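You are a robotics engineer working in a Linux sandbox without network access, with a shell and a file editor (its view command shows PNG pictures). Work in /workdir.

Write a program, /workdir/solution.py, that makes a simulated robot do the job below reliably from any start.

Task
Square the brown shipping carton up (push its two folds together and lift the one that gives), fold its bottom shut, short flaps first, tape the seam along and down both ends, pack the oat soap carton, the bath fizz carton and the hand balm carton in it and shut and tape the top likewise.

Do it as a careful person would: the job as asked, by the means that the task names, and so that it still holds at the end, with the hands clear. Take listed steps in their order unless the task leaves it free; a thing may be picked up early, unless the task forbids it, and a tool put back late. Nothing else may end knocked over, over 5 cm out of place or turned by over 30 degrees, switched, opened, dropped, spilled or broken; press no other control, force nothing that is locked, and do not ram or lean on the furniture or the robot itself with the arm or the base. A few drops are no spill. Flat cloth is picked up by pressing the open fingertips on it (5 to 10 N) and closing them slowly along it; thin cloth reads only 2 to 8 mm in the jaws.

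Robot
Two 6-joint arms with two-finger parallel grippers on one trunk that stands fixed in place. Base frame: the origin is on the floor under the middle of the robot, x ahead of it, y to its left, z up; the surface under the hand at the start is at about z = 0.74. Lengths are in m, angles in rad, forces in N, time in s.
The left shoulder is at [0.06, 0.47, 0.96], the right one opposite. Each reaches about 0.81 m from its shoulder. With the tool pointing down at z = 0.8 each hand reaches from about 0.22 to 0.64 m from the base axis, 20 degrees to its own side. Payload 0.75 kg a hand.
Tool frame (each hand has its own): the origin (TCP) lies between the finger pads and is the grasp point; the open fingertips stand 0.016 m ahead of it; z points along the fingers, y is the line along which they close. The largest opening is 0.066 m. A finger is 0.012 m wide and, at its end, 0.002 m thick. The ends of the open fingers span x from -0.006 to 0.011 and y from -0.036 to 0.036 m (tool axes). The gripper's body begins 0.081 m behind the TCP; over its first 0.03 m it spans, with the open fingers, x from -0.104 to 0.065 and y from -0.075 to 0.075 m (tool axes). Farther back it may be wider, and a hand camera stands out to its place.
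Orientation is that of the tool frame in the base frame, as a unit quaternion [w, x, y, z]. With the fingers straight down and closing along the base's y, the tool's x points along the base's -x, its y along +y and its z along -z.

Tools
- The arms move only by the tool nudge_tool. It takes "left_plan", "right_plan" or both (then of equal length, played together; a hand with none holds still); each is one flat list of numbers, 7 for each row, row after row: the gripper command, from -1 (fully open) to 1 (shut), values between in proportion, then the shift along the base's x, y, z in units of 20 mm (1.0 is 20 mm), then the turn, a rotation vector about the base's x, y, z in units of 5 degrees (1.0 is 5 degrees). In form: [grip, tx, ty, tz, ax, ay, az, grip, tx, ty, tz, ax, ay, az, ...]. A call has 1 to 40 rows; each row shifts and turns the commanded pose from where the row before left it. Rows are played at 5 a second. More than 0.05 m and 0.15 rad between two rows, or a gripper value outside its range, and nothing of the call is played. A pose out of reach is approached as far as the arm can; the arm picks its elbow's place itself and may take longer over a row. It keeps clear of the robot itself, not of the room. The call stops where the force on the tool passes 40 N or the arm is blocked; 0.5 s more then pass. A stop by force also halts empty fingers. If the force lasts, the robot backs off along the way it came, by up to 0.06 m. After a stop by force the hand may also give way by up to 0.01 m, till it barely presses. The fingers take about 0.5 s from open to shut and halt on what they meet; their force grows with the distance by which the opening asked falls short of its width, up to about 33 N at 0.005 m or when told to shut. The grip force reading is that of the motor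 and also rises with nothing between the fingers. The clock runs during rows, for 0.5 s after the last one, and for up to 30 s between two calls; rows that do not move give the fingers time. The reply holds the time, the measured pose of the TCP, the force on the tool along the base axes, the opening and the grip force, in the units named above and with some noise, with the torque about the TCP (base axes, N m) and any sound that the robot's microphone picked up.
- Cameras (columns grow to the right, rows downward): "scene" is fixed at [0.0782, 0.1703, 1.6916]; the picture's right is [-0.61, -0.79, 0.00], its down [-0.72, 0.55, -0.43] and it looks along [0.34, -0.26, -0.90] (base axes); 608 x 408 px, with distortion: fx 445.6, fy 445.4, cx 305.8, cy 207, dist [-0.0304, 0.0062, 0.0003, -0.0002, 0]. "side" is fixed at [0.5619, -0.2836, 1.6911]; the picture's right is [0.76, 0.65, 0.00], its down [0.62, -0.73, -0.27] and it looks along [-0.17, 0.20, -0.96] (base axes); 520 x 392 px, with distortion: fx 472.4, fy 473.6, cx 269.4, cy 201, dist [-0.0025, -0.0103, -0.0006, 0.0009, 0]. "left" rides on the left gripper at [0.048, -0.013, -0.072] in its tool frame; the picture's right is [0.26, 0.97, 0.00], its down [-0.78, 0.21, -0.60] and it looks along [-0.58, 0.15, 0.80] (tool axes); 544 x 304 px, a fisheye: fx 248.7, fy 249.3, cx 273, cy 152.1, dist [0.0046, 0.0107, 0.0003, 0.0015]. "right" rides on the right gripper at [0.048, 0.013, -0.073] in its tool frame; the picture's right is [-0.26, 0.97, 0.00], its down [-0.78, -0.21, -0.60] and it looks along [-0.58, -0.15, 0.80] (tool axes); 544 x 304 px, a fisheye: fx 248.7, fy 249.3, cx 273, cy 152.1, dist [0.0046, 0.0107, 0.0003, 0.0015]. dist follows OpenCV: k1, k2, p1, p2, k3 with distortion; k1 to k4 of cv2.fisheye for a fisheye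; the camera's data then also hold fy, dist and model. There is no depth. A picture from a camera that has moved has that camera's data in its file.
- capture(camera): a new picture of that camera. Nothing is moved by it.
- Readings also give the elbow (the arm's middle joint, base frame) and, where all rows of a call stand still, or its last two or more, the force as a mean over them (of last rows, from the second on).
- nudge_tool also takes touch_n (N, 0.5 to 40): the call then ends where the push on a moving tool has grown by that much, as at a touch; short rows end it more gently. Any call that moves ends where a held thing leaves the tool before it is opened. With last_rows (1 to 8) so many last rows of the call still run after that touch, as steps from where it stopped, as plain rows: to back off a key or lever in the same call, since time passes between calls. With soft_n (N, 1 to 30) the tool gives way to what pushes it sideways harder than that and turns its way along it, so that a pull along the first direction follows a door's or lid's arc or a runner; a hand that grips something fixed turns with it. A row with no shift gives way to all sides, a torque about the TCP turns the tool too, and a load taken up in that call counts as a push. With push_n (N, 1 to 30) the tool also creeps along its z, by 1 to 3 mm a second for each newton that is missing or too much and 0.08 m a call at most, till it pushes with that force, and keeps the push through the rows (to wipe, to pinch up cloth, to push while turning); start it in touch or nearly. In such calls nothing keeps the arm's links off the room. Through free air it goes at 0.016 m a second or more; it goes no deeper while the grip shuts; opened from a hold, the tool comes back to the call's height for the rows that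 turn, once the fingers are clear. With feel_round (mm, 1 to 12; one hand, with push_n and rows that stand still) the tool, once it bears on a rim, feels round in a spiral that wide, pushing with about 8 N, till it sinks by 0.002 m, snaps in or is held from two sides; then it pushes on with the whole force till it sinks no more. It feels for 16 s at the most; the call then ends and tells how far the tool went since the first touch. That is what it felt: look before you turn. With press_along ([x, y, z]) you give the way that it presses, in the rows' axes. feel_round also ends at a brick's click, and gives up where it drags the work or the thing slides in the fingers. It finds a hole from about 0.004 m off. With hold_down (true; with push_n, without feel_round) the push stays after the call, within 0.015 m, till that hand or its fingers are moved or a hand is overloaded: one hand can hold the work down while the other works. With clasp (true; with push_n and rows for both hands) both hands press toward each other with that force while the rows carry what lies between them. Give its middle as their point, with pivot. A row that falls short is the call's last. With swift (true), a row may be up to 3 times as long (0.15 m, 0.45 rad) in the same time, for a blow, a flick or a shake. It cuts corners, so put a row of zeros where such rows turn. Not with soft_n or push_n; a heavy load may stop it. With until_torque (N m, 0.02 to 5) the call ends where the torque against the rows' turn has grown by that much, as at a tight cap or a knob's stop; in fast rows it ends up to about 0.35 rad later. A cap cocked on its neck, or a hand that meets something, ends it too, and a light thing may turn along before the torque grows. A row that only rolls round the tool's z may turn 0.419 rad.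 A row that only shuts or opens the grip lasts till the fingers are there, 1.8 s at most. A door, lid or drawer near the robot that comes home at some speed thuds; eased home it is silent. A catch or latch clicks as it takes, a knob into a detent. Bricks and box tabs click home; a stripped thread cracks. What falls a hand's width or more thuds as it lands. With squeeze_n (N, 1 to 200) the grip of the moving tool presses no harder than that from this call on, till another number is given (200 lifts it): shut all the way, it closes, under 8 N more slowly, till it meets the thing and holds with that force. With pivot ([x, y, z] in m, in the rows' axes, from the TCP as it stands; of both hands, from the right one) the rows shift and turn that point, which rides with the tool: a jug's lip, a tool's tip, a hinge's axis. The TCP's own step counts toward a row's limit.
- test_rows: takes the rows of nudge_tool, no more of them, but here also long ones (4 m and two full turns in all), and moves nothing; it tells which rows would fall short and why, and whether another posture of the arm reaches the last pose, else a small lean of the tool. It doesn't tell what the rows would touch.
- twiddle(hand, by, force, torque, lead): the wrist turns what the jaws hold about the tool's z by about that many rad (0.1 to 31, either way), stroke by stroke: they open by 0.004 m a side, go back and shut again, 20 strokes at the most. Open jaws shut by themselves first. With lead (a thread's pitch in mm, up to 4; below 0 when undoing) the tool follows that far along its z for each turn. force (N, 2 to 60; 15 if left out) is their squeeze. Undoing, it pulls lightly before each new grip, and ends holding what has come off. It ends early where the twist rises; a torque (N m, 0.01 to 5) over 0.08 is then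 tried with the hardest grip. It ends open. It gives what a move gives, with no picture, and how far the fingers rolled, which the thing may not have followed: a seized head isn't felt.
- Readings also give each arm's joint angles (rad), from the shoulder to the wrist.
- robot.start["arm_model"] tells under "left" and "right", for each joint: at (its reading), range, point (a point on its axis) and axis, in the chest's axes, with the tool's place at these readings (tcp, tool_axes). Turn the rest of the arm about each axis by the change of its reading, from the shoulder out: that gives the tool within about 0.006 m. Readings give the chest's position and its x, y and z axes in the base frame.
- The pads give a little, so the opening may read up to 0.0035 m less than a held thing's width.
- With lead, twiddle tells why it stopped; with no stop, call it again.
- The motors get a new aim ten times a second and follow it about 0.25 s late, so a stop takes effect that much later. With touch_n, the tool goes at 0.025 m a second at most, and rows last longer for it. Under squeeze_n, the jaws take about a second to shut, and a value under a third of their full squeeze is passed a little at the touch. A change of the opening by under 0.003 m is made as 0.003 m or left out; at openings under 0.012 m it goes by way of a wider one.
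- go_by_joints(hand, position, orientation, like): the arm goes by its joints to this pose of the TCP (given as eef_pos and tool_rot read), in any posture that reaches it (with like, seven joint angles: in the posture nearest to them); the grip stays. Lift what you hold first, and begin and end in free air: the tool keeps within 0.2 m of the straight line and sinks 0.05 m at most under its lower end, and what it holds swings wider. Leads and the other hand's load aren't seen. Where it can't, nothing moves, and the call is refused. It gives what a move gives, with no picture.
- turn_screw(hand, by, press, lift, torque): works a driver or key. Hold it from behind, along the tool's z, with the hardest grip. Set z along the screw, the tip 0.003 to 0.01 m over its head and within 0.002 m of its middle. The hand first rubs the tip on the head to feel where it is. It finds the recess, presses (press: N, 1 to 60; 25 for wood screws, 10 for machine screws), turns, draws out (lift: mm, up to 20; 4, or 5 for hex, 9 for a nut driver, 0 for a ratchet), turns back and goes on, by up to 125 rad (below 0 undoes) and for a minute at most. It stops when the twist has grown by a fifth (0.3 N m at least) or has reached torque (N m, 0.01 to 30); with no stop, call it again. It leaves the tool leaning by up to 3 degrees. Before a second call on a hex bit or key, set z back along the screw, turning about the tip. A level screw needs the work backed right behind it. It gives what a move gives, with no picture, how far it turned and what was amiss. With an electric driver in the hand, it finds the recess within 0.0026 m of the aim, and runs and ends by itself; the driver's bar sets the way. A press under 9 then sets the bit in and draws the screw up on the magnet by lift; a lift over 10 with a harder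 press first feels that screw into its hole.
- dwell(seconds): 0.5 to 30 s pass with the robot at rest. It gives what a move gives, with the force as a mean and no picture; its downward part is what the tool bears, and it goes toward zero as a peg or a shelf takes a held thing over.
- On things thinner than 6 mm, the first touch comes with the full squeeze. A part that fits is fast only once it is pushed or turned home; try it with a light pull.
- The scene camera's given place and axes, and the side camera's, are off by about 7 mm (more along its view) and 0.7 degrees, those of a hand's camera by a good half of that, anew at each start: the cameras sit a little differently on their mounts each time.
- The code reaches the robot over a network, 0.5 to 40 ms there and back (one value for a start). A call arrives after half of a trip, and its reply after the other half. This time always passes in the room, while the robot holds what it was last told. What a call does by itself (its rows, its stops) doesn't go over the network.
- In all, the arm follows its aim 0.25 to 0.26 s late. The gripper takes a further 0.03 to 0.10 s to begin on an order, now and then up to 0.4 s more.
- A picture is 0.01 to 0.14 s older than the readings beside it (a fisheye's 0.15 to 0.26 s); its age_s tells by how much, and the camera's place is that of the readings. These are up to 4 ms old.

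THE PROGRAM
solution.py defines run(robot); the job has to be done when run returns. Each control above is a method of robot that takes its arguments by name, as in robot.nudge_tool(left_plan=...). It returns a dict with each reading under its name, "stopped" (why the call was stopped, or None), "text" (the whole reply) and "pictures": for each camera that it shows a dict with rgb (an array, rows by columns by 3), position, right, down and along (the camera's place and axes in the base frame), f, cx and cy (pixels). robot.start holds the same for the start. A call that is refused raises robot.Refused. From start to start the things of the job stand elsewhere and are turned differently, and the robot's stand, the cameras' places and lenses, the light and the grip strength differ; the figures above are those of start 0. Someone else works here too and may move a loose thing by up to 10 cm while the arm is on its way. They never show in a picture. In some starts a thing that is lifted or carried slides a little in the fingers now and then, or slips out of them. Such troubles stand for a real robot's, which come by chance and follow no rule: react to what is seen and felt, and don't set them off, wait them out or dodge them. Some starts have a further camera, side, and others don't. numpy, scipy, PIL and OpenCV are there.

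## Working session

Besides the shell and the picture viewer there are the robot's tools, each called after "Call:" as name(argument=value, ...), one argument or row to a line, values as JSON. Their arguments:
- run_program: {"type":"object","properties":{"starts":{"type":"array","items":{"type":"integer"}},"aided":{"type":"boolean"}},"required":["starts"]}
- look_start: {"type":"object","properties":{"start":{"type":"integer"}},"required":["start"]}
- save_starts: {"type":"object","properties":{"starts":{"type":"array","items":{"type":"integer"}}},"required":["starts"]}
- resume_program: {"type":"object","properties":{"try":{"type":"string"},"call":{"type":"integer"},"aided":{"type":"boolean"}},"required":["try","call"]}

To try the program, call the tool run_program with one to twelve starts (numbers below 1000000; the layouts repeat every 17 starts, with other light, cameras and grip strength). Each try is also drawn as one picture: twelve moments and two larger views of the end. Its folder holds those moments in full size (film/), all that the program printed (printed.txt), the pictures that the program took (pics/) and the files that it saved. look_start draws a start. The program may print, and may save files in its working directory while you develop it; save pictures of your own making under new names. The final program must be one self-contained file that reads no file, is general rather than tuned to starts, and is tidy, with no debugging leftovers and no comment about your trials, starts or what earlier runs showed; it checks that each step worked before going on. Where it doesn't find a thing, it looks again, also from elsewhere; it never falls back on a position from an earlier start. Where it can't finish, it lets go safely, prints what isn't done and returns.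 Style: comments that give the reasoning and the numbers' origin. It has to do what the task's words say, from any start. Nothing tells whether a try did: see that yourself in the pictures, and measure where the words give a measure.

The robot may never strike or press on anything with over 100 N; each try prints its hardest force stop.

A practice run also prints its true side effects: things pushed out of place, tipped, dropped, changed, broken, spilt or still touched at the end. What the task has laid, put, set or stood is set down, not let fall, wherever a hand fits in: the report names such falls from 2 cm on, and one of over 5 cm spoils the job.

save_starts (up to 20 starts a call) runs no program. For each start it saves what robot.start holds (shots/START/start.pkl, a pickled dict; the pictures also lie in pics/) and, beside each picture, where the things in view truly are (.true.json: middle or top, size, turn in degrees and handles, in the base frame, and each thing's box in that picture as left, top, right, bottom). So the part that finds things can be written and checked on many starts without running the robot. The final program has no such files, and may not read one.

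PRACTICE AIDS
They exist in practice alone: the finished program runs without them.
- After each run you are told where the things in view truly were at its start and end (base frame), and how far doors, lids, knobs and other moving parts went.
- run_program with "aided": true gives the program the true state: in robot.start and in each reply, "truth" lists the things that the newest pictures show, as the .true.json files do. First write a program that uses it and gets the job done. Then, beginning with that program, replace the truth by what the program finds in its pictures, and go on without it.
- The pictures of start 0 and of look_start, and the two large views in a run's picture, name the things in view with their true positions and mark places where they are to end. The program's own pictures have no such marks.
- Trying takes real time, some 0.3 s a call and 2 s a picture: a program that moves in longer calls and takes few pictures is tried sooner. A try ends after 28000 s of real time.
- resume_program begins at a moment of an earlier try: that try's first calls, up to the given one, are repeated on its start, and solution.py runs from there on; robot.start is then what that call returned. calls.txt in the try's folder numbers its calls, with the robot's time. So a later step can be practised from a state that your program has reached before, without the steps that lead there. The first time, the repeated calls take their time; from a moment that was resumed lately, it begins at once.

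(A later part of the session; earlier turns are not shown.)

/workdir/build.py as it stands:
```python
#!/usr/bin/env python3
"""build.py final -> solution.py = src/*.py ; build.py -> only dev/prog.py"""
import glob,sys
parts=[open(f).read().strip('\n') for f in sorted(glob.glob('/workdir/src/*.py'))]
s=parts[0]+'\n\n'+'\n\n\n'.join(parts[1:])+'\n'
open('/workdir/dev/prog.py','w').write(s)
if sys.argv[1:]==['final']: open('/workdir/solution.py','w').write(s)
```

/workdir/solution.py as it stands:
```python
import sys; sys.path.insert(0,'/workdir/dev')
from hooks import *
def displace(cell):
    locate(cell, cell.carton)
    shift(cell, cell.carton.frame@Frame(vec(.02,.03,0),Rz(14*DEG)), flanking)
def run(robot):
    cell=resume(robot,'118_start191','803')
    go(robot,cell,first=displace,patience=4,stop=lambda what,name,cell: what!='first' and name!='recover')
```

Call:
resume_program(
  try="118_start191",
  call=803,
  aided=true,
)

```text
start 191: the program ran to its end; ended at 1189 s after 34 calls; force stops 0; side effects: none; picture: runs/120_start191/film.png
truly, at the start (base frame, m): brown shipping carton middle [0.492, -0.207, 0.742], turned -84.0 degrees; oat soap carton middle [0.487, 0.091, 0.764], turned 71.0 degrees; brown shipping carton inside top [0.448, -0.212, 0.818], turned -84.0 degrees; bath fizz carton middle [0.414, 0.132, 0.768], turned 71.0 degrees; hand balm carton middle [0.337, 0.153, 0.765], turned 71.0 degrees; brown shipping carton left bottom flap middle [0.404, -0.181, 0.748], turned to 0.0 degrees (shut 90.0, open 0.0); brown shipping carton front bottom flap middle [0.404, -0.216, 0.742], turned to 0.0 degrees (shut 90.0, open 0.0); brown shipping carton left wall middle [0.489, -0.172, 0.748], turned to 2.0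 degrees (shut 90.0, open 0.0); green work board middle [0.414, 0.127, 0.744], turned 71.0 degrees; brown shipping carton back bottom flap middle [0.418, -0.365, 0.751], turned to 0.0 degrees (shut 90.0, open 0.0); brown shipping carton right bottom flap middle [0.425, -0.4, 0.744], turned to -0.0 degrees (shut 90.0, open 0.0); brown shipping carton back wall middle [0.507, -0.357, 0.751], turned to 178.0 degrees (shut 90.0, open 0.0); brown shipping carton left top flap middle [0.573, -0.164, 0.748], turned to 0.0 degrees (shut 90.0, open 0.0); brown shipping carton right wall middle [0.51, -0.392, 0.744], turned to 2.0 degrees (shut 90.0, open 0.0); brown shipping carton front top flap middle [0.581, -0.199, 0.742], turned to 0.0 degrees (shut 90.0, open 0.0); brown shipping carton back top flap middle [0.595, -0.348, 0.751], turned to 0.0 degrees (shut 90.0, open 0.0)
truly, at the end (base frame, m): brown shipping carton middle [0.458, -0.077, 0.792], turned -21.0 degrees; oat soap carton middle [0.409, -0.117, 0.763], turned -109.0 degrees; brown shipping carton inside top [0.431, -0.149, 0.748], turned -21.0 degrees; bath fizz carton middle [0.458, -0.149, 0.766], turned -112.0 degrees; hand balm carton middle [0.423, -0.146, 0.799], turned 68.0 degrees; brown shipping carton back top flap middle [0.4, -0.219, 0.881], turned to 0.8 degrees (shut 90.0, open 0.0); brown shipping carton front top flap middle [0.458, -0.077, 0.881], turned to -0.1 degrees (shut 90.0, open 0.0); brown shipping carton left top flap middle [0.359, -0.124, 0.84], turned to 88.8 degrees (shut 90.0, open 0.0); brown shipping carton back wall middle [0.4, -0.22, 0.792], turned to 88.6 degrees (shut 90.0, open 0.0); brown shipping carton right top flap middle [0.498, -0.174, 0.84], turned to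 88.2 degrees (shut 90.0, open 0.0); brown shipping carton left wall middle [0.324, -0.109, 0.792], turned to 91.4 degrees (shut 90.0, open 0.0); brown shipping carton back bottom flap middle [0.413, -0.184, 0.742], turned to 90.1 degrees (shut 90.0, open 0.0); green work board middle [0.414, 0.127, 0.744], turned 71.0 degrees; brown shipping carton front bottom flap middle [0.444, -0.113, 0.742], turned to 90.1 degrees (shut 90.0, open 0.0); brown shipping carton left bottom flap middle [0.359, -0.124, 0.745], turned to 89.8 degrees (shut 90.0, open 0.0); brown shipping carton right wall middle [0.534, -0.188, 0.792], turned to 91.4 degrees (shut 90.0, open 0.0)
truly, parts that move: brown shipping carton left bottom flap turns from 90 (shut) to 0 (open) degrees: 0 at the start, 0 to 158.6 on the way, 89.8 at the end; brown shipping carton front bottom flap turns from 90 (shut) to 0 (open) degrees: 0 at the start, -0.3 to 90.6 on the way, 90.1 at the end; brown shipping carton left wall turns from 90 (shut) to 0 (open) degrees: 2 at the start, 2 to 135 on the way, 91.4 at the end; brown shipping carton back bottom flap turns from 90 (shut) to 0 (open) degrees: 0 at the start, 0 to 90.4 on the way, 90.1 at the end; brown shipping carton right bottom flap turns from 90 (shut) to 0 (open) degrees: -0 at the start, -0 to 160.1 on the way, 89.8 at the end; brown shipping carton back wall turns from 90 (shut) to 0 (open) degrees: 178 at the start, 45 to 178 on the way, 88.6 at the end; brown shipping carton left top flap turns from 90 (shut) to 0 (open) degrees: 0 at the start, -1 to 153.7 on the way, 88.8 at the end; brown shipping carton right wall turns from 90 (shut) to 0 (open) degrees: 2 at the start, 2 to 135 on the way, 91.4 at the end
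stopped at 837
calls 837 t 1189 wall 1274
```

```bash
cd /workdir && cut -c1-190 runs/120_start191/log.txt | tail -32; ./build.py final && wc -l solution.py && cmp solution.py dev/solution_118_untried.py && echo same
```

```text
#811 go go_by_joints:575 t1156 l[0.404 0.009 1.055] e[3 2 -6][1 0 0] F[5 -3 1] w0 
#812 go go_by_joints:575 t1157 l[0.457 -0.063 0.918] e[-1 -0 2][0 -0 -0] F[-3 2 0] w0 
#813 nu stand_by:1443 t1161 r[0.435 -0.257 1.013] e[-0 -2 -2][-0 0 -0] F[1 -0 2] w0 
#814 go go_by_joints:575 t1162 r[0.385 -0.223 1.038] e[0 -1 -1][-0 -0 0] F[3 -1 1] w0 
#815 go go_by_joints:575 t1164 r[0.323 -0.256 1.024] e[-0 -0 0][-0 0 0] F[2 1 1] w0 
#816 go go_by_joints:575 t1165 r[0.322 -0.258 0.914] e[-0 -0 -2][0 0 -0] F[0 -0 1] w0 
#817 nu init:43 t1166 l[0.458 -0.064 0.918] e[0 -1 2][-0 -1 0] F[0 -0 1] w0 
#818 ca init:43 t1166   C[0.439, -0.1, 0.792] y-35 t90 bB90 bT1 bW89 fB90 fT-0 lB90 lT89 lW91 rB90 rT88 rW91
#819 nu init:43 t1168 r[0.322 -0.259 0.914] e[-0 -1 -2][0 0 -0] F[1 -0 0] w0 
#820 ca init:43 t1168   C[0.439, -0.1, 0.792] y-35 t90 bB90 bT1 bW89 fB90 fT-0 lB90 lT89 lW91 rB90 rT88 rW91
   confirm upright found 0.71 off [-2.1 0.8] -0.3 truth [-7 0] -0.1
#821 nu carry:1552 t1170 l[0.443 -0.082 0.838] e[-0 -0 2][0 -0 -0] F[1 -0 2] w0 | r[0.335 -0.236 0.833] e[-1 -1 -3][-0 0 0] F[-1 -1 1] w0 
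#822 nu carry:1553 t1171 l[0.442 -0.082 0.837] e[-0 -0 1][0 -0 0] F[0 -0 1] w0 | r[0.337 -0.234 0.837] e[2 1 1][-0 -0 -0] F[0 0 -2] w0 
#823 nu carry:1553 t1172 r[0.337 -0.235 0.837] e[2 0 1][0 0 -0] F[1 -0 -1] w0 
#824 nu carry:1554 t1174 l[0.438 -0.093 0.836] e[3 2 -0][0 0 0] F[2 11 1] w0 | r[0.343 -0.224 0.837] e[-1 -1 1][0 -0 0] F[-6 -9 -0] w0 
#825 nu carry:1557 t1176 l[0.454 -0.071 0.828] e[2 3 -8][0 1 0] F[6 4 0] w0 | r[0.394 -0.222 0.837] e[-2 -1 1][-0 0 -0] F[-6 -9 -0] w0 
#826 nu catch_up:1543 t1178 l[0.454 -0.070 0.828] e[2 3 -8][0 1 1] F[7 2 -0] w0 | r[0.395 -0.221 0.836] e[-1 -1 0][0 0 0] F[-4 -7 -1] w0 
#827 nu carry:1566 t1179 l[0.453 -0.070 0.828] e[2 4 -8][0 1 0] F[2 7 0] w0 | r[0.395 -0.221 0.837] e[-1 -1 1][0 -0 -0] F[-3 -6 -0] w0 
#828 nu carry:1567 t1182 l[0.467 -0.035 0.907] e[1 1 -9][1 1 0] F[0 0 -2] w0 | r[0.383 -0.260 0.918] e[1 -1 2][-0 0 -0] F[1 -0 -2] w0 
#829 nu look:1341 t1183 l[0.467 -0.035 0.908] e[1 2 -8][1 1 0] F[0 -0 -2] w66 
#830 go go_by_joints:575 t1184 l[0.407 -0.005 0.987] e[2 0 -5][0 -0 -0] F[2 -2 -1] w66 
#831 nu init:43 t1185 l[0.407 -0.005 0.988] e[2 0 -4][0 -0 -0] F[2 -2 0] w66 
#832 ca init:43 t1185   C[0.458, -0.077, 0.792] y-21 t90 bB90 bT1 bW89 fB90 fT-0 lB90 lT89 lW91 rB90 rT88 rW91
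#833 nu look:1341 t1186 r[0.384 -0.259 0.920] e[2 -1 4][-0 -0 -0] F[1 0 -1] w66 
#834 go go_by_joints:575 t1188 r[0.341 -0.290 0.974] e[1 -1 0][-0 -0 -0] F[-0 0 -2] w66 
#835 nu init:43 t1189 r[0.341 -0.290 0.974] e[1 -1 1][0 -0 -0] F[1 0 -2] w66 
#836 ca init:43 t1189   C[0.458, -0.077, 0.792] y-21 t90 bB90 bT1 bW89 fB90 fT-0 lB90 lT89 lW91 rT88 rW91
   find upright n2 (0.06,) found 0.73 at [426 -147] -21.2 off [2 1] -0.4 truth [-5 0] -0.2 h0.3 skew 0.7 flaps [87 89 0 0] 0.2s
#837 ca peek:47 t1189   C[0.458, -0.077, 0.792] y-21 t90 bB90 bT1 bW89 fB90 fT-0 lB90 lT89 lW91 rT88 rW91
MARK 837 call 837
STEP closing its top close wall 1274s
MARK stop call 837
2628 solution.py
same
```

Call:
run_program(
  starts=[202,203,204,205,206,207,208,209,210,211,212,213],
)

```text
start 202: the program ran to its end; ended at 1383 s after 907 calls; force stops 0; side effects: none; picture: runs/121_start202/film.png
truly, at the start (base frame, m): brown shipping carton middle [0.343, -0.115, 0.742], turned -117.0 degrees; oat soap carton middle [0.345, 0.173, 0.764], turned -71.0 degrees; brown shipping carton inside top [0.303, -0.095, 0.818], turned -117.0 degrees; bath fizz carton middle [0.427, 0.185, 0.768], turned -71.0 degrees; hand balm carton middle [0.501, 0.215, 0.765], turned -71.0 degrees; green work board middle [0.424, 0.189, 0.744], turned -71.0 degrees; brown shipping carton left wall middle [0.359, -0.083, 0.748], turned to 2.0 degrees (shut 90.0, open 0.0); brown shipping carton left bottom flap middle [0.283, -0.045, 0.748], turned to 0.0 degrees (shut 90.0, open 0.0); brown shipping carton left top flap middle [0.435, -0.121, 0.748], turned to 0.0 degrees (shut 90.0, open 0.0); brown shipping carton front bottom flap middle [0.264, -0.075, 0.742], turned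 to 0.0 degrees (shut 90.0, open 0.0); brown shipping carton front top flap middle [0.422, -0.155, 0.742], turned to 0.0 degrees (shut 90.0, open 0.0); brown shipping carton back wall middle [0.276, -0.248, 0.751], turned to 178.0 degrees (shut 90.0, open 0.0); brown shipping carton back bottom flap middle [0.196, -0.208, 0.751], turned to 0.0 degrees (shut 90.0, open 0.0); brown shipping carton back top flap middle [0.355, -0.288, 0.751], turned to 0.0 degrees (shut 90.0, open 0.0); carton leaflet middle [0.61, -0.245, 0.873], turned -89.0 degrees
truly, at the end (base frame, m): brown shipping carton middle [0.412, -0.1, 0.792], turned -40.0 degrees; brown shipping carton inside top [0.362, -0.159, 0.748], turned -40.0 degrees; bath fizz carton middle [0.393, -0.164, 0.766], turned -130.0 degrees; hand balm carton middle [0.36, -0.151, 0.799], turned 50.0 degrees; brown shipping carton back top flap middle [0.34, -0.19, 0.843], turned to 90.3 degrees (shut 90.0, open 0.0); brown shipping carton right top flap middle [0.419, -0.208, 0.839], turned to 90.7 degrees (shut 90.0, open 0.0); brown shipping carton back wall middle [0.315, -0.219, 0.792], turned to 91.4 degrees (shut 90.0, open 0.0); brown shipping carton right wall middle [0.449, -0.232, 0.792], turned to 88.6 degrees (shut 90.0, open 0.0); red tape gun middle [0.474, -0.606, 0.769], turned -8.0 degrees; brown shipping carton front top flap middle [0.387, -0.129, 0.843], turned to 90.4 degrees (shut 90.0, open 0.0); brown shipping carton left top flap middle [0.308, -0.111, 0.838], turned to 91.2 degrees (shut 90.0, open 0.0); brown shipping carton back bottom flap middle [0.34, -0.19, 0.742], turned to 90.0 degrees (shut 90.0, open 0.0); green work board middle [0.424, 0.189, 0.744], turned -71.0 degrees; carton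 leaflet middle [0.61, -0.245, 0.873], turned -89.0 degrees; brown shipping carton left wall middle [0.278, -0.087, 0.792], turned to 88.6 degrees (shut 90.0, open 0.0); brown shipping carton front bottom flap middle [0.387, -0.129, 0.742], turned to 90.0 degrees (shut 90.0, open 0.0)
truly, parts that move: brown shipping carton left wall turns from 90 (shut) to 0 (open) degrees: 2 at the start, 2 to 135 on the way, 88.6 at the end; brown shipping carton left bottom flap turns from 90 (shut) to 0 (open) degrees: 0 at the start, 0 to 160.4 on the way, 89.7 at the end; brown shipping carton left top flap turns from 90 (shut) to 0 (open) degrees: 0 at the start, -0.6 to 158.7 on the way, 91.2 at the end; brown shipping carton front bottom flap turns from 90 (shut) to 0 (open) degrees: 0 at the start, 0 to 90.5 on the way, 90 at the end; brown shipping carton front top flap turns from 90 (shut) to 0 (open) degrees: 0 at the start, -0.1 to 90.4 on the way, 90.4 at the end; brown shipping carton back wall turns from 90 (shut) to 0 (open) degrees: 178 at the start, 45 to 178 on the way, 91.4 at the end; brown shipping carton back bottom flap turns from 90 (shut) to 0 (open) degrees: 0 at the start, 0 to 90.4 on the way, 90 at the end; brown shipping carton back top flap turns from 90 (shut) to 0 (open) degrees: 0 at the start, -2.5 to 90.4 on the way, 90.3 at the end
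Trouble while packing the oat soap carton: the oat soap carton was not where it had been seen
The carton is packed and taped shut.

start 203: the program ran to its end; ended at 1363 s after 894 calls; force stops 0; side effects: none; picture: runs/121_start203/film.png
truly, at the start (base frame, m): brown shipping carton middle [0.347, -0.189, 0.742], turned -97.0 degrees; oat soap carton middle [0.523, 0.086, 0.764], turned 82.0 degrees; brown shipping carton inside top [0.303, -0.184, 0.818], turned -97.0 degrees; bath fizz carton middle [0.444, 0.113, 0.768], turned 82.0 degrees; hand balm carton middle [0.364, 0.119, 0.765], turned 82.0 degrees; brown shipping carton left wall middle [0.352, -0.154, 0.748], turned to 2.0 degrees (shut 90.0, open 0.0); brown shipping carton left top flap middle [0.436, -0.165, 0.748], turned to 0.0 degrees (shut 90.0, open 0.0); brown shipping carton front top flap middle [0.435, -0.2, 0.742], turned to 0.0 degrees (shut 90.0, open 0.0); brown shipping carton left bottom flap middle [0.267, -0.144, 0.748], turned to 0.0 degrees (shut 90.0, open 0.0); brown shipping carton front bottom flap middle [0.259, -0.178, 0.742], turned to 0.0 degrees (shut 90.0, open 0.0); brown shipping carton back wall middle [0.329, -0.338, 0.751], turned to 178.0 degrees (shut 90.0, open 0.0); green work board middle [0.445, 0.107, 0.744], turned 82.0 degrees; brown shipping carton back top flap middle [0.417, -0.349, 0.751], turned to 0.0 degrees (shut 90.0, open 0.0); brown shipping carton back bottom flap middle [0.241, -0.327, 0.751], turned to 0.0 degrees (shut 90.0, open 0.0); carton leaflet middle [0.641, -0.27, 0.873], turned -98.0 degrees
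truly, at the end (base frame, m): brown shipping carton middle [0.423, -0.085, 0.792], turned -35.0 degrees; oat soap carton middle [0.368, -0.11, 0.762], turned -123.0 degrees; brown shipping carton inside top [0.379, -0.147, 0.748], turned -35.0 degrees; bath fizz carton middle [0.412, -0.152, 0.766], turned 54.0 degrees; hand balm carton middle [0.373, -0.143, 0.798], turned -126.0 degrees; brown shipping carton back top flap middle [0.356, -0.179, 0.843], turned to 90.7 degrees (shut 90.0, open 0.0); brown shipping carton back wall middle [0.334, -0.21, 0.792], turned to 90.0 degrees (shut 90.0, open 0.0); brown shipping carton right top flap middle [0.439, -0.19, 0.835], turned to 96.2 degrees (shut 90.0, open 0.0); red tape gun middle [0.482, -0.58, 0.769], turned -1.0 degrees; brown shipping carton right wall middle [0.47, -0.212, 0.792], turned to 90.0 degrees (shut 90.0, open 0.0); brown shipping carton left top flap middle [0.318, -0.105, 0.835], turned to 96.0 degrees (shut 90.0, open 0.0); brown shipping carton front top flap middle [0.401, -0.116, 0.843], turned to 90.7 degrees (shut 90.0, open 0.0); brown shipping carton back bottom flap middle [0.356, -0.179, 0.742], turned to 90.0 degrees (shut 90.0, open 0.0); brown shipping carton left wall middle [0.287, -0.083, 0.792], turned to 90.0 degrees (shut 90.0, open 0.0); carton leaflet middle [0.641, -0.27, 0.873], turned -98.0 degrees
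truly, parts that move: brown shipping carton left wall turns from 90 (shut) to 0 (open) degrees: 2 at the start, 2 to 135 on the way, 90 at the end; brown shipping carton left top flap turns from 90 (shut) to 0 (open) degrees: 0 at the start, -0.6 to 156.2 on the way, 96 at the end; brown shipping carton front top flap turns from 90 (shut) to 0 (open) degrees: 0 at the start, -0.4 to 90.9 on the way, 90.7 at the end; brown shipping carton left bottom flap turns from 90 (shut) to 0 (open) degrees: 0 at the start, 0 to 157.5 on the way, 89.7 at the end; brown shipping carton front bottom flap turns from 90 (shut) to 0 (open) degrees: 0 at the start, 0 to 91 on the way, 90 at the end; brown shipping carton back wall turns from 90 (shut) to 0 (open) degrees: 178 at the start, 45 to 178 on the way, 90 at the end; brown shipping carton back top flap turns from 90 (shut) to 0 (open) degrees: 0 at the start, -4.1 to 90.9 on the way, 90.7 at the end; brown shipping carton back bottom flap turns from 90 (shut) to 0 (open) degrees: 0 at the start, 0 to 90.9 on the way, 90 at the end
The carton is packed and taped shut.

start 204: the program ran to its end; ended at 1416 s after 931 calls; force stops 0; side effects: none; picture: runs/121_start204/film.png
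truly, at the start (base frame, m): brown shipping carton middle [0.375, -0.056, 0.742], turned -86.0 degrees; oat soap carton middle [0.446, 0.166, 0.764], turned 67.0 degrees; brown shipping carton inside top [0.331, -0.059, 0.818], turned -86.0 degrees; bath fizz carton middle [0.377, 0.212, 0.768], turned 67.0 degrees; hand balm carton middle [0.302, 0.239, 0.765], turned 67.0 degrees; brown shipping carton front bottom flap middle [0.287, -0.063, 0.742], turned to 0.0 degrees (shut 90.0, open 0.0); brown shipping carton back bottom flap middle [0.297, -0.212, 0.751], turned to 0.0 degrees (shut 90.0, open 0.0); brown shipping carton left bottom flap middle [0.288, -0.027, 0.748], turned to 0.0 degrees (shut 90.0, open 0.0); brown shipping carton back wall middle [0.386, -0.206, 0.751], turned to 178.0 degrees (shut 90.0, open 0.0); brown shipping carton left wall middle [0.373, -0.021, 0.748], turned to 2.0 degrees (shut 90.0, open 0.0); brown shipping carton front top flap middle [0.464, -0.05, 0.742], turned to 0.0 degrees (shut 90.0, open 0.0); brown shipping carton back top flap middle [0.474, -0.2, 0.751], turned to 0.0 degrees (shut 90.0, open 0.0); brown shipping carton left top flap middle [0.458, -0.015, 0.748], turned to 0.0 degrees (shut 90.0, open 0.0); green work board middle [0.377, 0.207, 0.744], turned 67.0 degrees; carton leaflet middle [0.718, -0.101, 0.873], turned -80.0 degrees
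truly, at the end (base frame, m): brown shipping carton middle [0.429, -0.081, 0.792], turned -37.0 degrees; oat soap carton middle [0.376, -0.107, 0.762], turned -128.0 degrees; brown shipping carton inside top [0.383, -0.142, 0.748], turned -37.0 degrees; bath fizz carton middle [0.416, -0.148, 0.766], turned -128.0 degrees; hand balm carton middle [0.384, -0.135, 0.799], turned 54.0 degrees; red tape gun middle [0.476, -0.477, 0.769], turned 5.0 degrees; brown shipping carton back top flap middle [0.365, -0.177, 0.843], turned to 90.2 degrees (shut 90.0, open 0.0); brown shipping carton back wall middle [0.342, -0.207, 0.792], turned to 92.5 degrees (shut 90.0, open 0.0); brown shipping carton right top flap middle [0.443, -0.19, 0.839], turned to 90.2 degrees (shut 90.0, open 0.0); brown shipping carton right wall middle [0.475, -0.212, 0.792], turned to 87.5 degrees (shut 90.0, open 0.0); green work board middle [0.377, 0.207, 0.744], turned 67.0 degrees; brown shipping carton left top flap middle [0.328, -0.099, 0.839], turned to 90.5 degrees (shut 90.0, open 0.0); brown shipping carton front top flap middle [0.406, -0.112, 0.843], turned to 90.3 degrees (shut 90.0, open 0.0); brown shipping carton back bottom flap middle [0.365, -0.177, 0.742], turned to 90.0 degrees (shut 90.0, open 0.0)
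truly, parts that move: brown shipping carton front bottom flap turns from 90 (shut) to 0 (open) degrees: 0 at the start, 0 to 90.5 on the way, 90 at the end; brown shipping carton back bottom flap turns from 90 (shut) to 0 (open) degrees: 0 at the start, 0 to 90.4 on the way, 90 at the end; brown shipping carton left bottom flap turns from 90 (shut) to 0 (open) degrees: 0 at the start, 0 to 158.7 on the way, 89.7 at the end; brown shipping carton back wall turns from 90 (shut) to 0 (open) degrees: 178 at the start, 45 to 178 on the way, 92.5 at the end; brown shipping carton left wall turns from 90 (shut) to 0 (open) degrees: 2 at the start, 2 to 135 on the way, 87.5 at the end; brown shipping carton front top flap turns from 90 (shut) to 0 (open) degrees: 0 at the start, 0 to 90.3 on the way, 90.3 at the end; brown shipping carton back top flap turns from 90 (shut) to 0 (open) degrees: 0 at the start, -2.2 to 90.4 on the way, 90.2 at the end; brown shipping carton left top flap turns from 90 (shut) to 0 (open) degrees: 0 at the start, -1 to 157.5 on the way, 90.5 at the end
Trouble while closing its bottom: the tape gun does not sit well in the hand
Trouble while closing its bottom: the tape gun slipped out of the right hand
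The carton is packed and taped shut.

start 205: the program ran to its end; ended at 1262 s after 820 calls; force stops 0; side effects: none; picture: runs/121_start205/film.png
truly, at the start (base frame, m): brown shipping carton middle [0.395, -0.142, 0.742], turned -52.0 degrees; oat soap carton middle [0.567, 0.205, 0.764], turned 145.0 degrees; brown shipping carton inside top [0.36, -0.17, 0.818], turned -52.0 degrees; bath fizz carton middle [0.507, 0.147, 0.768], turned 145.0 degrees; hand balm carton middle [0.465, 0.078, 0.765], turned 145.0 degrees; brown shipping carton back wall middle [0.487, -0.261, 0.751], turned to 178.0 degrees (shut 90.0, open 0.0); brown shipping carton back bottom flap middle [0.417, -0.315, 0.751], turned to 0.0 degrees (shut 90.0, open 0.0); brown shipping carton right bottom flap middle [0.442, -0.341, 0.744], turned to -0.0 degrees (shut 90.0, open 0.0); brown shipping carton back top flap middle [0.557, -0.206, 0.751], turned to 0.0 degrees (shut 90.0, open 0.0); brown shipping carton front bottom flap middle [0.325, -0.197, 0.742], turned to 0.0 degrees (shut 90.0, open 0.0); brown shipping carton left wall middle [0.373, -0.115, 0.748], turned to 2.0 degrees (shut 90.0, open 0.0); brown shipping carton left bottom flap middle [0.306, -0.167, 0.748], turned to 0.0 degrees (shut 90.0, open 0.0); brown shipping carton front top flap middle [0.465, -0.088, 0.742], turned to 0.0 degrees (shut 90.0, open 0.0); brown shipping carton left top flap middle [0.44, -0.062, 0.748], turned to 0.0 degrees (shut 90.0, open 0.0); green work board middle [0.513, 0.145, 0.744], turned 145.0 degrees; carton leaflet middle [0.753, -0.279, 0.873], turned -86.0 degrees
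truly, at the end (base frame, m): brown shipping carton middle [0.428, -0.083, 0.792], turned -37.0 degrees; oat soap carton middle [0.375, -0.107, 0.762], turned -128.0 degrees; brown shipping carton inside top [0.382, -0.144, 0.748], turned -37.0 degrees; bath fizz carton middle [0.414, -0.152, 0.766], turned -127.0 degrees; hand balm carton middle [0.376, -0.14, 0.798], turned -127.0 degrees; brown shipping carton back top flap middle [0.359, -0.176, 0.843], turned to 90.5 degrees (shut 90.0, open 0.0); brown shipping carton back wall middle [0.336, -0.206, 0.792], turned to 90.5 degrees (shut 90.0, open 0.0); brown shipping carton right top flap middle [0.441, -0.189, 0.837], turned to 93.6 degrees (shut 90.0, open 0.0); brown shipping carton right wall middle [0.471, -0.212, 0.792], turned to 89.5 degrees (shut 90.0, open 0.0); red tape gun middle [0.501, -0.609, 0.769], turned 7.0 degrees; brown shipping carton left top flap middle [0.323, -0.1, 0.836], turned to 94.4 degrees (shut 90.0, open 0.0); brown shipping carton front top flap middle [0.405, -0.113, 0.843], turned to 90.6 degrees (shut 90.0, open 0.0); brown shipping carton back bottom flap middle [0.359, -0.176, 0.742], turned to 90.0 degrees (shut 90.0, open 0.0)
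truly, parts that move: brown shipping carton back wall turns from 90 (shut) to 0 (open) degrees: 178 at the start, 45 to 178 on the way, 90.5 at the end; brown shipping carton back bottom flap turns from 90 (shut) to 0 (open) degrees: 0 at the start, -1.3 to 90.8 on the way, 90 at the end; brown shipping carton right bottom flap turns from 90 (shut) to 0 (open) degrees: -0 at the start, -0 to 160 on the way, 89.7 at the end; brown shipping carton back top flap turns from 90 (shut) to 0 (open) degrees: 0 at the start, -2.9 to 90.6 on the way, 90.5 at the end; brown shipping carton front bottom flap turns from 90 (shut) to 0 (open) degrees: 0 at the start, -1.6 to 90.9 on the way, 90 at the end; brown shipping carton left wall turns from 90 (shut) to 0 (open) degrees: 2 at the start, 2 to 135 on the way, 89.5 at the end; brown shipping carton left bottom flap turns from 90 (shut) to 0 (open) degrees: 0 at the start, 0 to 158.4 on the way, 89.7 at the end; brown shipping carton front top flap turns from 90 (shut) to 0 (open) degrees: 0 at the start, 0 to 90.6 on the way, 90.6 at the end
The carton is packed and taped shut.

start 206: the program ran to its end; ended at 1443 s after 931 calls; force stops 0; side effects: none; picture: runs/121_start206/film.png
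truly, at the start (base frame, m): brown shipping carton middle [0.308, -0.238, 0.742], turned -69.0 degrees; oat soap carton middle [0.34, 0.063, 0.764], turned -76.0 degrees; brown shipping carton inside top [0.267, -0.254, 0.818], turned -69.0 degrees; bath fizz carton middle [0.423, 0.069, 0.768], turned -76.0 degrees; hand balm carton middle [0.499, 0.093, 0.765], turned -76.0 degrees; brown shipping carton back wall middle [0.361, -0.378, 0.751], turned to 178.0 degrees (shut 90.0, open 0.0); brown shipping carton back top flap middle [0.444, -0.347, 0.751], turned to 0.0 degrees (shut 90.0, open 0.0); brown shipping carton back bottom flap middle [0.278, -0.409, 0.751], turned to 0.0 degrees (shut 90.0, open 0.0); green work board middle [0.42, 0.073, 0.744], turned -76.0 degrees; brown shipping carton right top flap middle [0.453, -0.381, 0.744], turned to -0.0 degrees (shut 90.0, open 0.0); brown shipping carton front top flap middle [0.392, -0.207, 0.742], turned to 0.0 degrees (shut 90.0, open 0.0); brown shipping carton left wall middle [0.296, -0.205, 0.748], turned to 2.0 degrees (shut 90.0, open 0.0); brown shipping carton front bottom flap middle [0.225, -0.269, 0.742], turned to 0.0 degrees (shut 90.0, open 0.0); brown shipping carton left top flap middle [0.376, -0.175, 0.748], turned to 0.0 degrees (shut 90.0, open 0.0); brown shipping carton left bottom flap middle [0.217, -0.235, 0.748], turned to 0.0 degrees (shut 90.0, open 0.0); red tape gun middle [0.328, -0.621, 0.769], turned 7.0 degrees
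truly, at the end (base frame, m): brown shipping carton middle [0.423, -0.103, 0.792], turned -33.0 degrees; oat soap carton middle [0.373, -0.129, 0.762], turned 58.0 degrees; brown shipping carton inside top [0.381, -0.167, 0.748], turned -33.0 degrees; bath fizz carton middle [0.415, -0.172, 0.766], turned -123.0 degrees; hand balm carton middle [0.382, -0.161, 0.799], turned -122.0 degrees; brown shipping carton back top flap middle [0.365, -0.203, 0.843], turned to 90.3 degrees (shut 90.0, open 0.0); red tape gun middle [0.337, -0.624, 0.769], turned 5.0 degrees; brown shipping carton back wall middle [0.344, -0.235, 0.792], turned to 92.5 degrees (shut 90.0, open 0.0); brown shipping carton right top flap middle [0.444, -0.211, 0.839], turned to 90.2 degrees (shut 90.0, open 0.0); brown shipping carton right wall middle [0.477, -0.231, 0.792], turned to 87.5 degrees (shut 90.0, open 0.0); brown shipping carton left top flap middle [0.323, -0.127, 0.839], turned to 90.2 degrees (shut 90.0, open 0.0); brown shipping carton front top flap middle [0.402, -0.135, 0.843], turned to 90.3 degrees (shut 90.0, open 0.0); brown shipping carton back bottom flap middle [0.365, -0.203, 0.742], turned to 90.0 degrees (shut 90.0, open 0.0); brown shipping carton left wall middle [0.29, -0.108, 0.792], turned to 87.5 degrees (shut 90.0, open 0.0); brown shipping carton left bottom flap middle [0.323, -0.127, 0.745], turned to 89.7 degrees (shut 90.0, open 0.0)
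truly, parts that move: brown shipping carton back wall turns from 90 (shut) to 0 (open) degrees: 178 at the start, 45 to 178 on the way, 92.5 at the end; brown shipping carton back top flap turns from 90 (shut) to 0 (open) degrees: 0 at the start, -1.3 to 90.4 on the way, 90.3 at the end; brown shipping carton back bottom flap turns from 90 (shut) to 0 (open) degrees: 0 at the start, 0 to 90.3 on the way, 90 at the end; brown shipping carton right top flap turns from 90 (shut) to 0 (open) degrees: -0 at the start, -0.8 to 157.2 on the way, 90.2 at the end; brown shipping carton front top flap turns from 90 (shut) to 0 (open) degrees: 0 at the start, -1.2 to 90.3 on the way, 90.3 at the end; brown shipping carton left wall turns from 90 (shut) to 0 (open) degrees: 2 at the start, 2 to 135 on the way, 87.5 at the end; brown shipping carton front bottom flap turns from 90 (shut) to 0 (open) degrees: 0 at the start, 0 to 90.4 on the way, 90 at the end; brown shipping carton left top flap turns from 90 (shut) to 0 (open) degrees: 0 at the start, -0.7 to 154.5 on the way, 90.2 at the end
The carton is packed and taped shut.

start 207: the program ran to its end; ended at 1390 s after 918 calls; force stops 0; side effects: none; picture: runs/121_start207/film.png
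truly, at the start (base frame, m): oat soap carton middle [0.607, 0.169, 0.764], turned 93.0 degrees; brown shipping carton inside top [0.396, -0.159, 0.818], turned -111.0 degrees; bath fizz carton middle [0.524, 0.18, 0.768], turned 93.0 degrees; hand balm carton middle [0.444, 0.17, 0.765], turned 93.0 degrees; brown shipping carton left bottom flap middle [0.372, -0.111, 0.748], turned to 0.0 degrees (shut 90.0, open 0.0); brown shipping carton front bottom flap middle [0.355, -0.142, 0.742], turned to 0.0 degrees (shut 90.0, open 0.0); brown shipping carton left wall middle [0.451, -0.142, 0.748], turned to 2.0 degrees (shut 90.0, open 0.0); brown shipping carton back bottom flap middle [0.3, -0.282, 0.751], turned to 0.0 degrees (shut 90.0, open 0.0); brown shipping carton back wall middle [0.383, -0.314, 0.751], turned to 178.0 degrees (shut 90.0, open 0.0); brown shipping carton left top flap middle [0.53, -0.173, 0.748], turned to 0.0 degrees (shut 90.0, open 0.0); brown shipping carton front top flap middle [0.52, -0.208, 0.742], turned to 0.0 degrees (shut 90.0, open 0.0); green work board middle [0.526, 0.175, 0.744], turned 93.0 degrees; brown shipping carton back top flap middle [0.466, -0.347, 0.751], turned to 0.0 degrees (shut 90.0, open 0.0); carton leaflet middle [0.715, -0.208, 0.873], turned -79.0 degrees
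truly, at the end (base frame, m): brown shipping carton middle [0.435, -0.08, 0.792], turned -38.0 degrees; oat soap carton middle [0.382, -0.1, 0.762], turned -128.0 degrees; brown shipping carton inside top [0.388, -0.141, 0.748], turned -38.0 degrees; bath fizz carton middle [0.42, -0.145, 0.766], turned 52.0 degrees; hand balm carton middle [0.385, -0.135, 0.799], turned 52.0 degrees; brown shipping carton back top flap middle [0.366, -0.172, 0.843], turned to 90.4 degrees (shut 90.0, open 0.0); brown shipping carton back wall middle [0.342, -0.202, 0.792], turned to 91.0 degrees (shut 90.0, open 0.0); brown shipping carton right top flap middle [0.446, -0.188, 0.838], turned to 91.7 degrees (shut 90.0, open 0.0); brown shipping carton right wall middle [0.476, -0.211, 0.792], turned to 89.0 degrees (shut 90.0, open 0.0); brown shipping carton front top flap middle [0.412, -0.11, 0.843], turned to 90.4 degrees (shut 90.0, open 0.0); brown shipping carton left top flap middle [0.331, -0.095, 0.837], turned to 92.5 degrees (shut 90.0, open 0.0); brown shipping carton back bottom flap middle [0.366, -0.172, 0.742], turned to 90.0 degrees (shut 90.0, open 0.0); red tape gun middle [0.593, -0.595, 0.769], turned 8.0 degrees
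truly, parts that move: brown shipping carton left bottom flap turns from 90 (shut) to 0 (open) degrees: 0 at the start, 0 to 157.9 on the way, 89.7 at the end; brown shipping carton front bottom flap turns from 90 (shut) to 0 (open) degrees: 0 at the start, -3.8 to 90.7 on the way, 90 at the end; brown shipping carton left wall turns from 90 (shut) to 0 (open) degrees: 2 at the start, 2 to 135 on the way, 89 at the end; brown shipping carton back bottom flap turns from 90 (shut) to 0 (open) degrees: 0 at the start, -3.3 to 90.6 on the way, 90 at the end; brown shipping carton back wall turns from 90 (shut) to 0 (open) degrees: 178 at the start, 45 to 178 on the way, 91 at the end; brown shipping carton left top flap turns from 90 (shut) to 0 (open) degrees: 0 at the start, -0.4 to 156.7 on the way, 92.5 at the end; brown shipping carton front top flap turns from 90 (shut) to 0 (open) degrees: 0 at the start, 0 to 90.5 on the way, 90.4 at the end; brown shipping carton back top flap turns from 90 (shut) to 0 (open) degrees: 0 at the start, -2 to 90.5 on the way, 90.4 at the end
Trouble while packing the oat soap carton: the oat soap carton slipped out of the right hand
The carton is packed and taped shut.

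start 208: the program ran to its end; ended at 1363 s after 908 calls; force stops 0; side effects: none; picture: runs/121_start208/film.png
truly, at the start (base frame, m): brown shipping carton middle [0.492, -0.207, 0.742], turned -84.0 degrees; oat soap carton middle [0.487, 0.091, 0.764], turned 71.0 degrees; brown shipping carton inside top [0.448, -0.212, 0.818], turned -84.0 degrees; bath fizz carton middle [0.414, 0.132, 0.768], turned 71.0 degrees; hand balm carton middle [0.337, 0.153, 0.765], turned 71.0 degrees; green work board middle [0.414, 0.127, 0.744], turned 71.0 degrees; brown shipping carton front bottom flap middle [0.404, -0.216, 0.742], turned to 0.0 degrees (shut 90.0, open 0.0); brown shipping carton left bottom flap middle [0.404, -0.181, 0.748], turned to 0.0 degrees (shut 90.0, open 0.0); brown shipping carton back bottom flap middle [0.418, -0.365, 0.751], turned to 0.0 degrees (shut 90.0, open 0.0); brown shipping carton left wall middle [0.489, -0.172, 0.748], turned to 2.0 degrees (shut 90.0, open 0.0); brown shipping carton back wall middle [0.507, -0.357, 0.751], turned to 178.0 degrees (shut 90.0, open 0.0); brown shipping carton left top flap middle [0.573, -0.164, 0.748], turned to 0.0 degrees (shut 90.0, open 0.0); brown shipping carton front top flap middle [0.581, -0.199, 0.742], turned to 0.0 degrees (shut 90.0, open 0.0); brown shipping carton back top flap middle [0.595, -0.348, 0.751], turned to 0.0 degrees (shut 90.0, open 0.0)
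truly, at the end (base frame, m): brown shipping carton middle [0.439, -0.08, 0.792], turned -35.0 degrees; oat soap carton middle [0.384, -0.103, 0.763], turned -123.0 degrees; brown shipping carton inside top [0.395, -0.143, 0.748], turned -35.0 degrees; bath fizz carton middle [0.424, -0.146, 0.766], turned -125.0 degrees; hand balm carton middle [0.389, -0.138, 0.799], turned -125.0 degrees; brown shipping carton back top flap middle [0.375, -0.176, 0.843], turned to 90.3 degrees (shut 90.0, open 0.0); red tape gun middle [0.433, -0.604, 0.769], turned 5.0 degrees; brown shipping carton back wall middle [0.353, -0.207, 0.792], turned to 91.1 degrees (shut 90.0, open 0.0); brown shipping carton right top flap middle [0.456, -0.186, 0.838], turned to 91.1 degrees (shut 90.0, open 0.0); brown shipping carton left top flap middle [0.336, -0.101, 0.838], turned to 91.6 degrees (shut 90.0, open 0.0); brown shipping carton front top flap middle [0.417, -0.111, 0.843], turned to 90.4 degrees (shut 90.0, open 0.0); brown shipping carton back bottom flap middle [0.375, -0.176, 0.742], turned to 90.0 degrees (shut 90.0, open 0.0); brown shipping carton left wall middle [0.304, -0.079, 0.792], turned to 88.9 degrees (shut 90.0, open 0.0)
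truly, parts that move: brown shipping carton front bottom flap turns from 90 (shut) to 0 (open) degrees: 0 at the start, 0 to 90.9 on the way, 90 at the end; brown shipping carton left bottom flap turns from 90 (shut) to 0 (open) degrees: 0 at the start, 0 to 157.5 on the way, 89.7 at the end; brown shipping carton back bottom flap turns from 90 (shut) to 0 (open) degrees: 0 at the start, 0 to 90.7 on the way, 90 at the end; brown shipping carton left wall turns from 90 (shut) to 0 (open) degrees: 2 at the start, 2 to 135 on the way, 88.9 at the end; brown shipping carton back wall turns from 90 (shut) to 0 (open) degrees: 178 at the start, 45 to 178 on the way, 91.1 at the end; brown shipping carton left top flap turns from 90 (shut) to 0 (open) degrees: 0 at the start, -0.8 to 153.9 on the way, 91.6 at the end; brown shipping carton front top flap turns from 90 (shut) to 0 (open) degrees: 0 at the start, -1.9 to 90.5 on the way, 90.4 at the end; brown shipping carton back top flap turns from 90 (shut) to 0 (open) degrees: 0 at the start, -0.6 to 90.6 on the way, 90.3 at the end
Trouble while finding the things: cannot find the tape gun
The carton is packed and taped shut.

start 209: the program ran to its end; ended at 1487 s after 980 calls; force stops 0; side effects: none; picture: runs/121_start209/film.png
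truly, at the start (base frame, m): oat soap carton middle [0.558, 0.116, 0.764], turned 107.0 degrees; brown shipping carton inside top [0.454, -0.197, 0.818], turned -85.0 degrees; bath fizz carton middle [0.475, 0.106, 0.768], turned 107.0 degrees; hand balm carton middle [0.4, 0.078, 0.765], turned 107.0 degrees; green work board middle [0.478, 0.102, 0.744], turned 107.0 degrees; brown shipping carton left bottom flap middle [0.411, -0.166, 0.748], turned to 0.0 degrees (shut 90.0, open 0.0); brown shipping carton front bottom flap middle [0.41, -0.201, 0.742], turned to 0.0 degrees (shut 90.0, open 0.0); brown shipping carton left wall middle [0.496, -0.159, 0.748], turned to 2.0 degrees (shut 90.0, open 0.0); brown shipping carton back bottom flap middle [0.423, -0.351, 0.751], turned to 0.0 degrees (shut 90.0, open 0.0); brown shipping carton right bottom flap middle [0.43, -0.385, 0.744], turned to -0.0 degrees (shut 90.0, open 0.0); brown shipping carton back wall middle [0.511, -0.343, 0.751], turned to 178.0 degrees (shut 90.0, open 0.0); brown shipping carton left top flap middle [0.58, -0.151, 0.748], turned to 0.0 degrees (shut 90.0, open 0.0); brown shipping carton right wall middle [0.514, -0.378, 0.744], turned to 2.0 degrees (shut 90.0, open 0.0); brown shipping carton front top flap middle [0.587, -0.186, 0.742], turned to 0.0 degrees (shut 90.0, open 0.0); brown shipping carton back top flap middle [0.6, -0.335, 0.751], turned to 0.0 degrees (shut 90.0, open 0.0); brown shipping carton right top flap middle [0.599, -0.371, 0.744], turned to -0.0 degrees (shut 90.0, open 0.0)
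truly, at the end (base frame, m): brown shipping carton middle [0.427, -0.085, 0.792], turned -40.0 degrees; oat soap carton middle [0.374, -0.107, 0.762], turned -127.0 degrees; brown shipping carton inside top [0.378, -0.144, 0.748], turned -40.0 degrees; bath fizz carton middle [0.412, -0.152, 0.766], turned 53.0 degrees; hand balm carton middle [0.377, -0.139, 0.799], turned 53.0 degrees; brown shipping carton back top flap middle [0.359, -0.178, 0.843], turned to 90.2 degrees (shut 90.0, open 0.0); brown shipping carton back wall middle [0.334, -0.207, 0.792], turned to 92.5 degrees (shut 90.0, open 0.0); brown shipping carton right top flap middle [0.437, -0.194, 0.839], turned to 90.2 degrees (shut 90.0, open 0.0); brown shipping carton right wall middle [0.467, -0.217, 0.792], turned to 87.5 degrees (shut 90.0, open 0.0); brown shipping carton front top flap middle [0.403, -0.114, 0.843], turned to 90.3 degrees (shut 90.0, open 0.0); brown shipping carton left top flap middle [0.325, -0.098, 0.839], turned to 90.5 degrees (shut 90.0, open 0.0); brown shipping carton back bottom flap middle [0.359, -0.178, 0.742], turned to 90.0 degrees (shut 90.0, open 0.0)
truly, parts that move: brown shipping carton left bottom flap turns from 90 (shut) to 0 (open) degrees: 0 at the start, 0 to 160.5 on the way, 89.7 at the end; brown shipping carton front bottom flap turns from 90 (shut) to 0 (open) degrees: 0 at the start, -0.2 to 90.4 on the way, 90 at the end; brown shipping carton left wall turns from 90 (shut) to 0 (open) degrees: 2 at the start, 2 to 135 on the way, 87.5 at the end; brown shipping carton back bottom flap turns from 90 (shut) to 0 (open) degrees: 0 at the start, -0.3 to 90.5 on the way, 90 at the end; brown shipping carton right bottom flap turns from 90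 (shut) to 0 (open) degrees: -0 at the start, -0 to 158.5 on the way, 89.7 at the end; brown shipping carton back wall turns from 90 (shut) to 0 (open) degrees: 178 at the start, 45 to 178 on the way, 92.5 at the end; brown shipping carton left top flap turns from 90 (shut) to 0 (open) degrees: 0 at the start, -0.6 to 158 on the way, 90.5 at the end; brown shipping carton right wall turns from 90 (shut) to 0 (open) degrees: 2 at the start, 2 to 135 on the way, 87.5 at the end
Trouble while packing the oat soap carton: the oat soap carton was not where it had been seen
Trouble while packing the hand balm carton: the hand balm carton was not where it had been seen
The carton is packed and taped shut.

start 210: the program ran to its end; ended at 1428 s after 932 calls; force stops 0; side effects: none; picture: runs/121_start210/film.png
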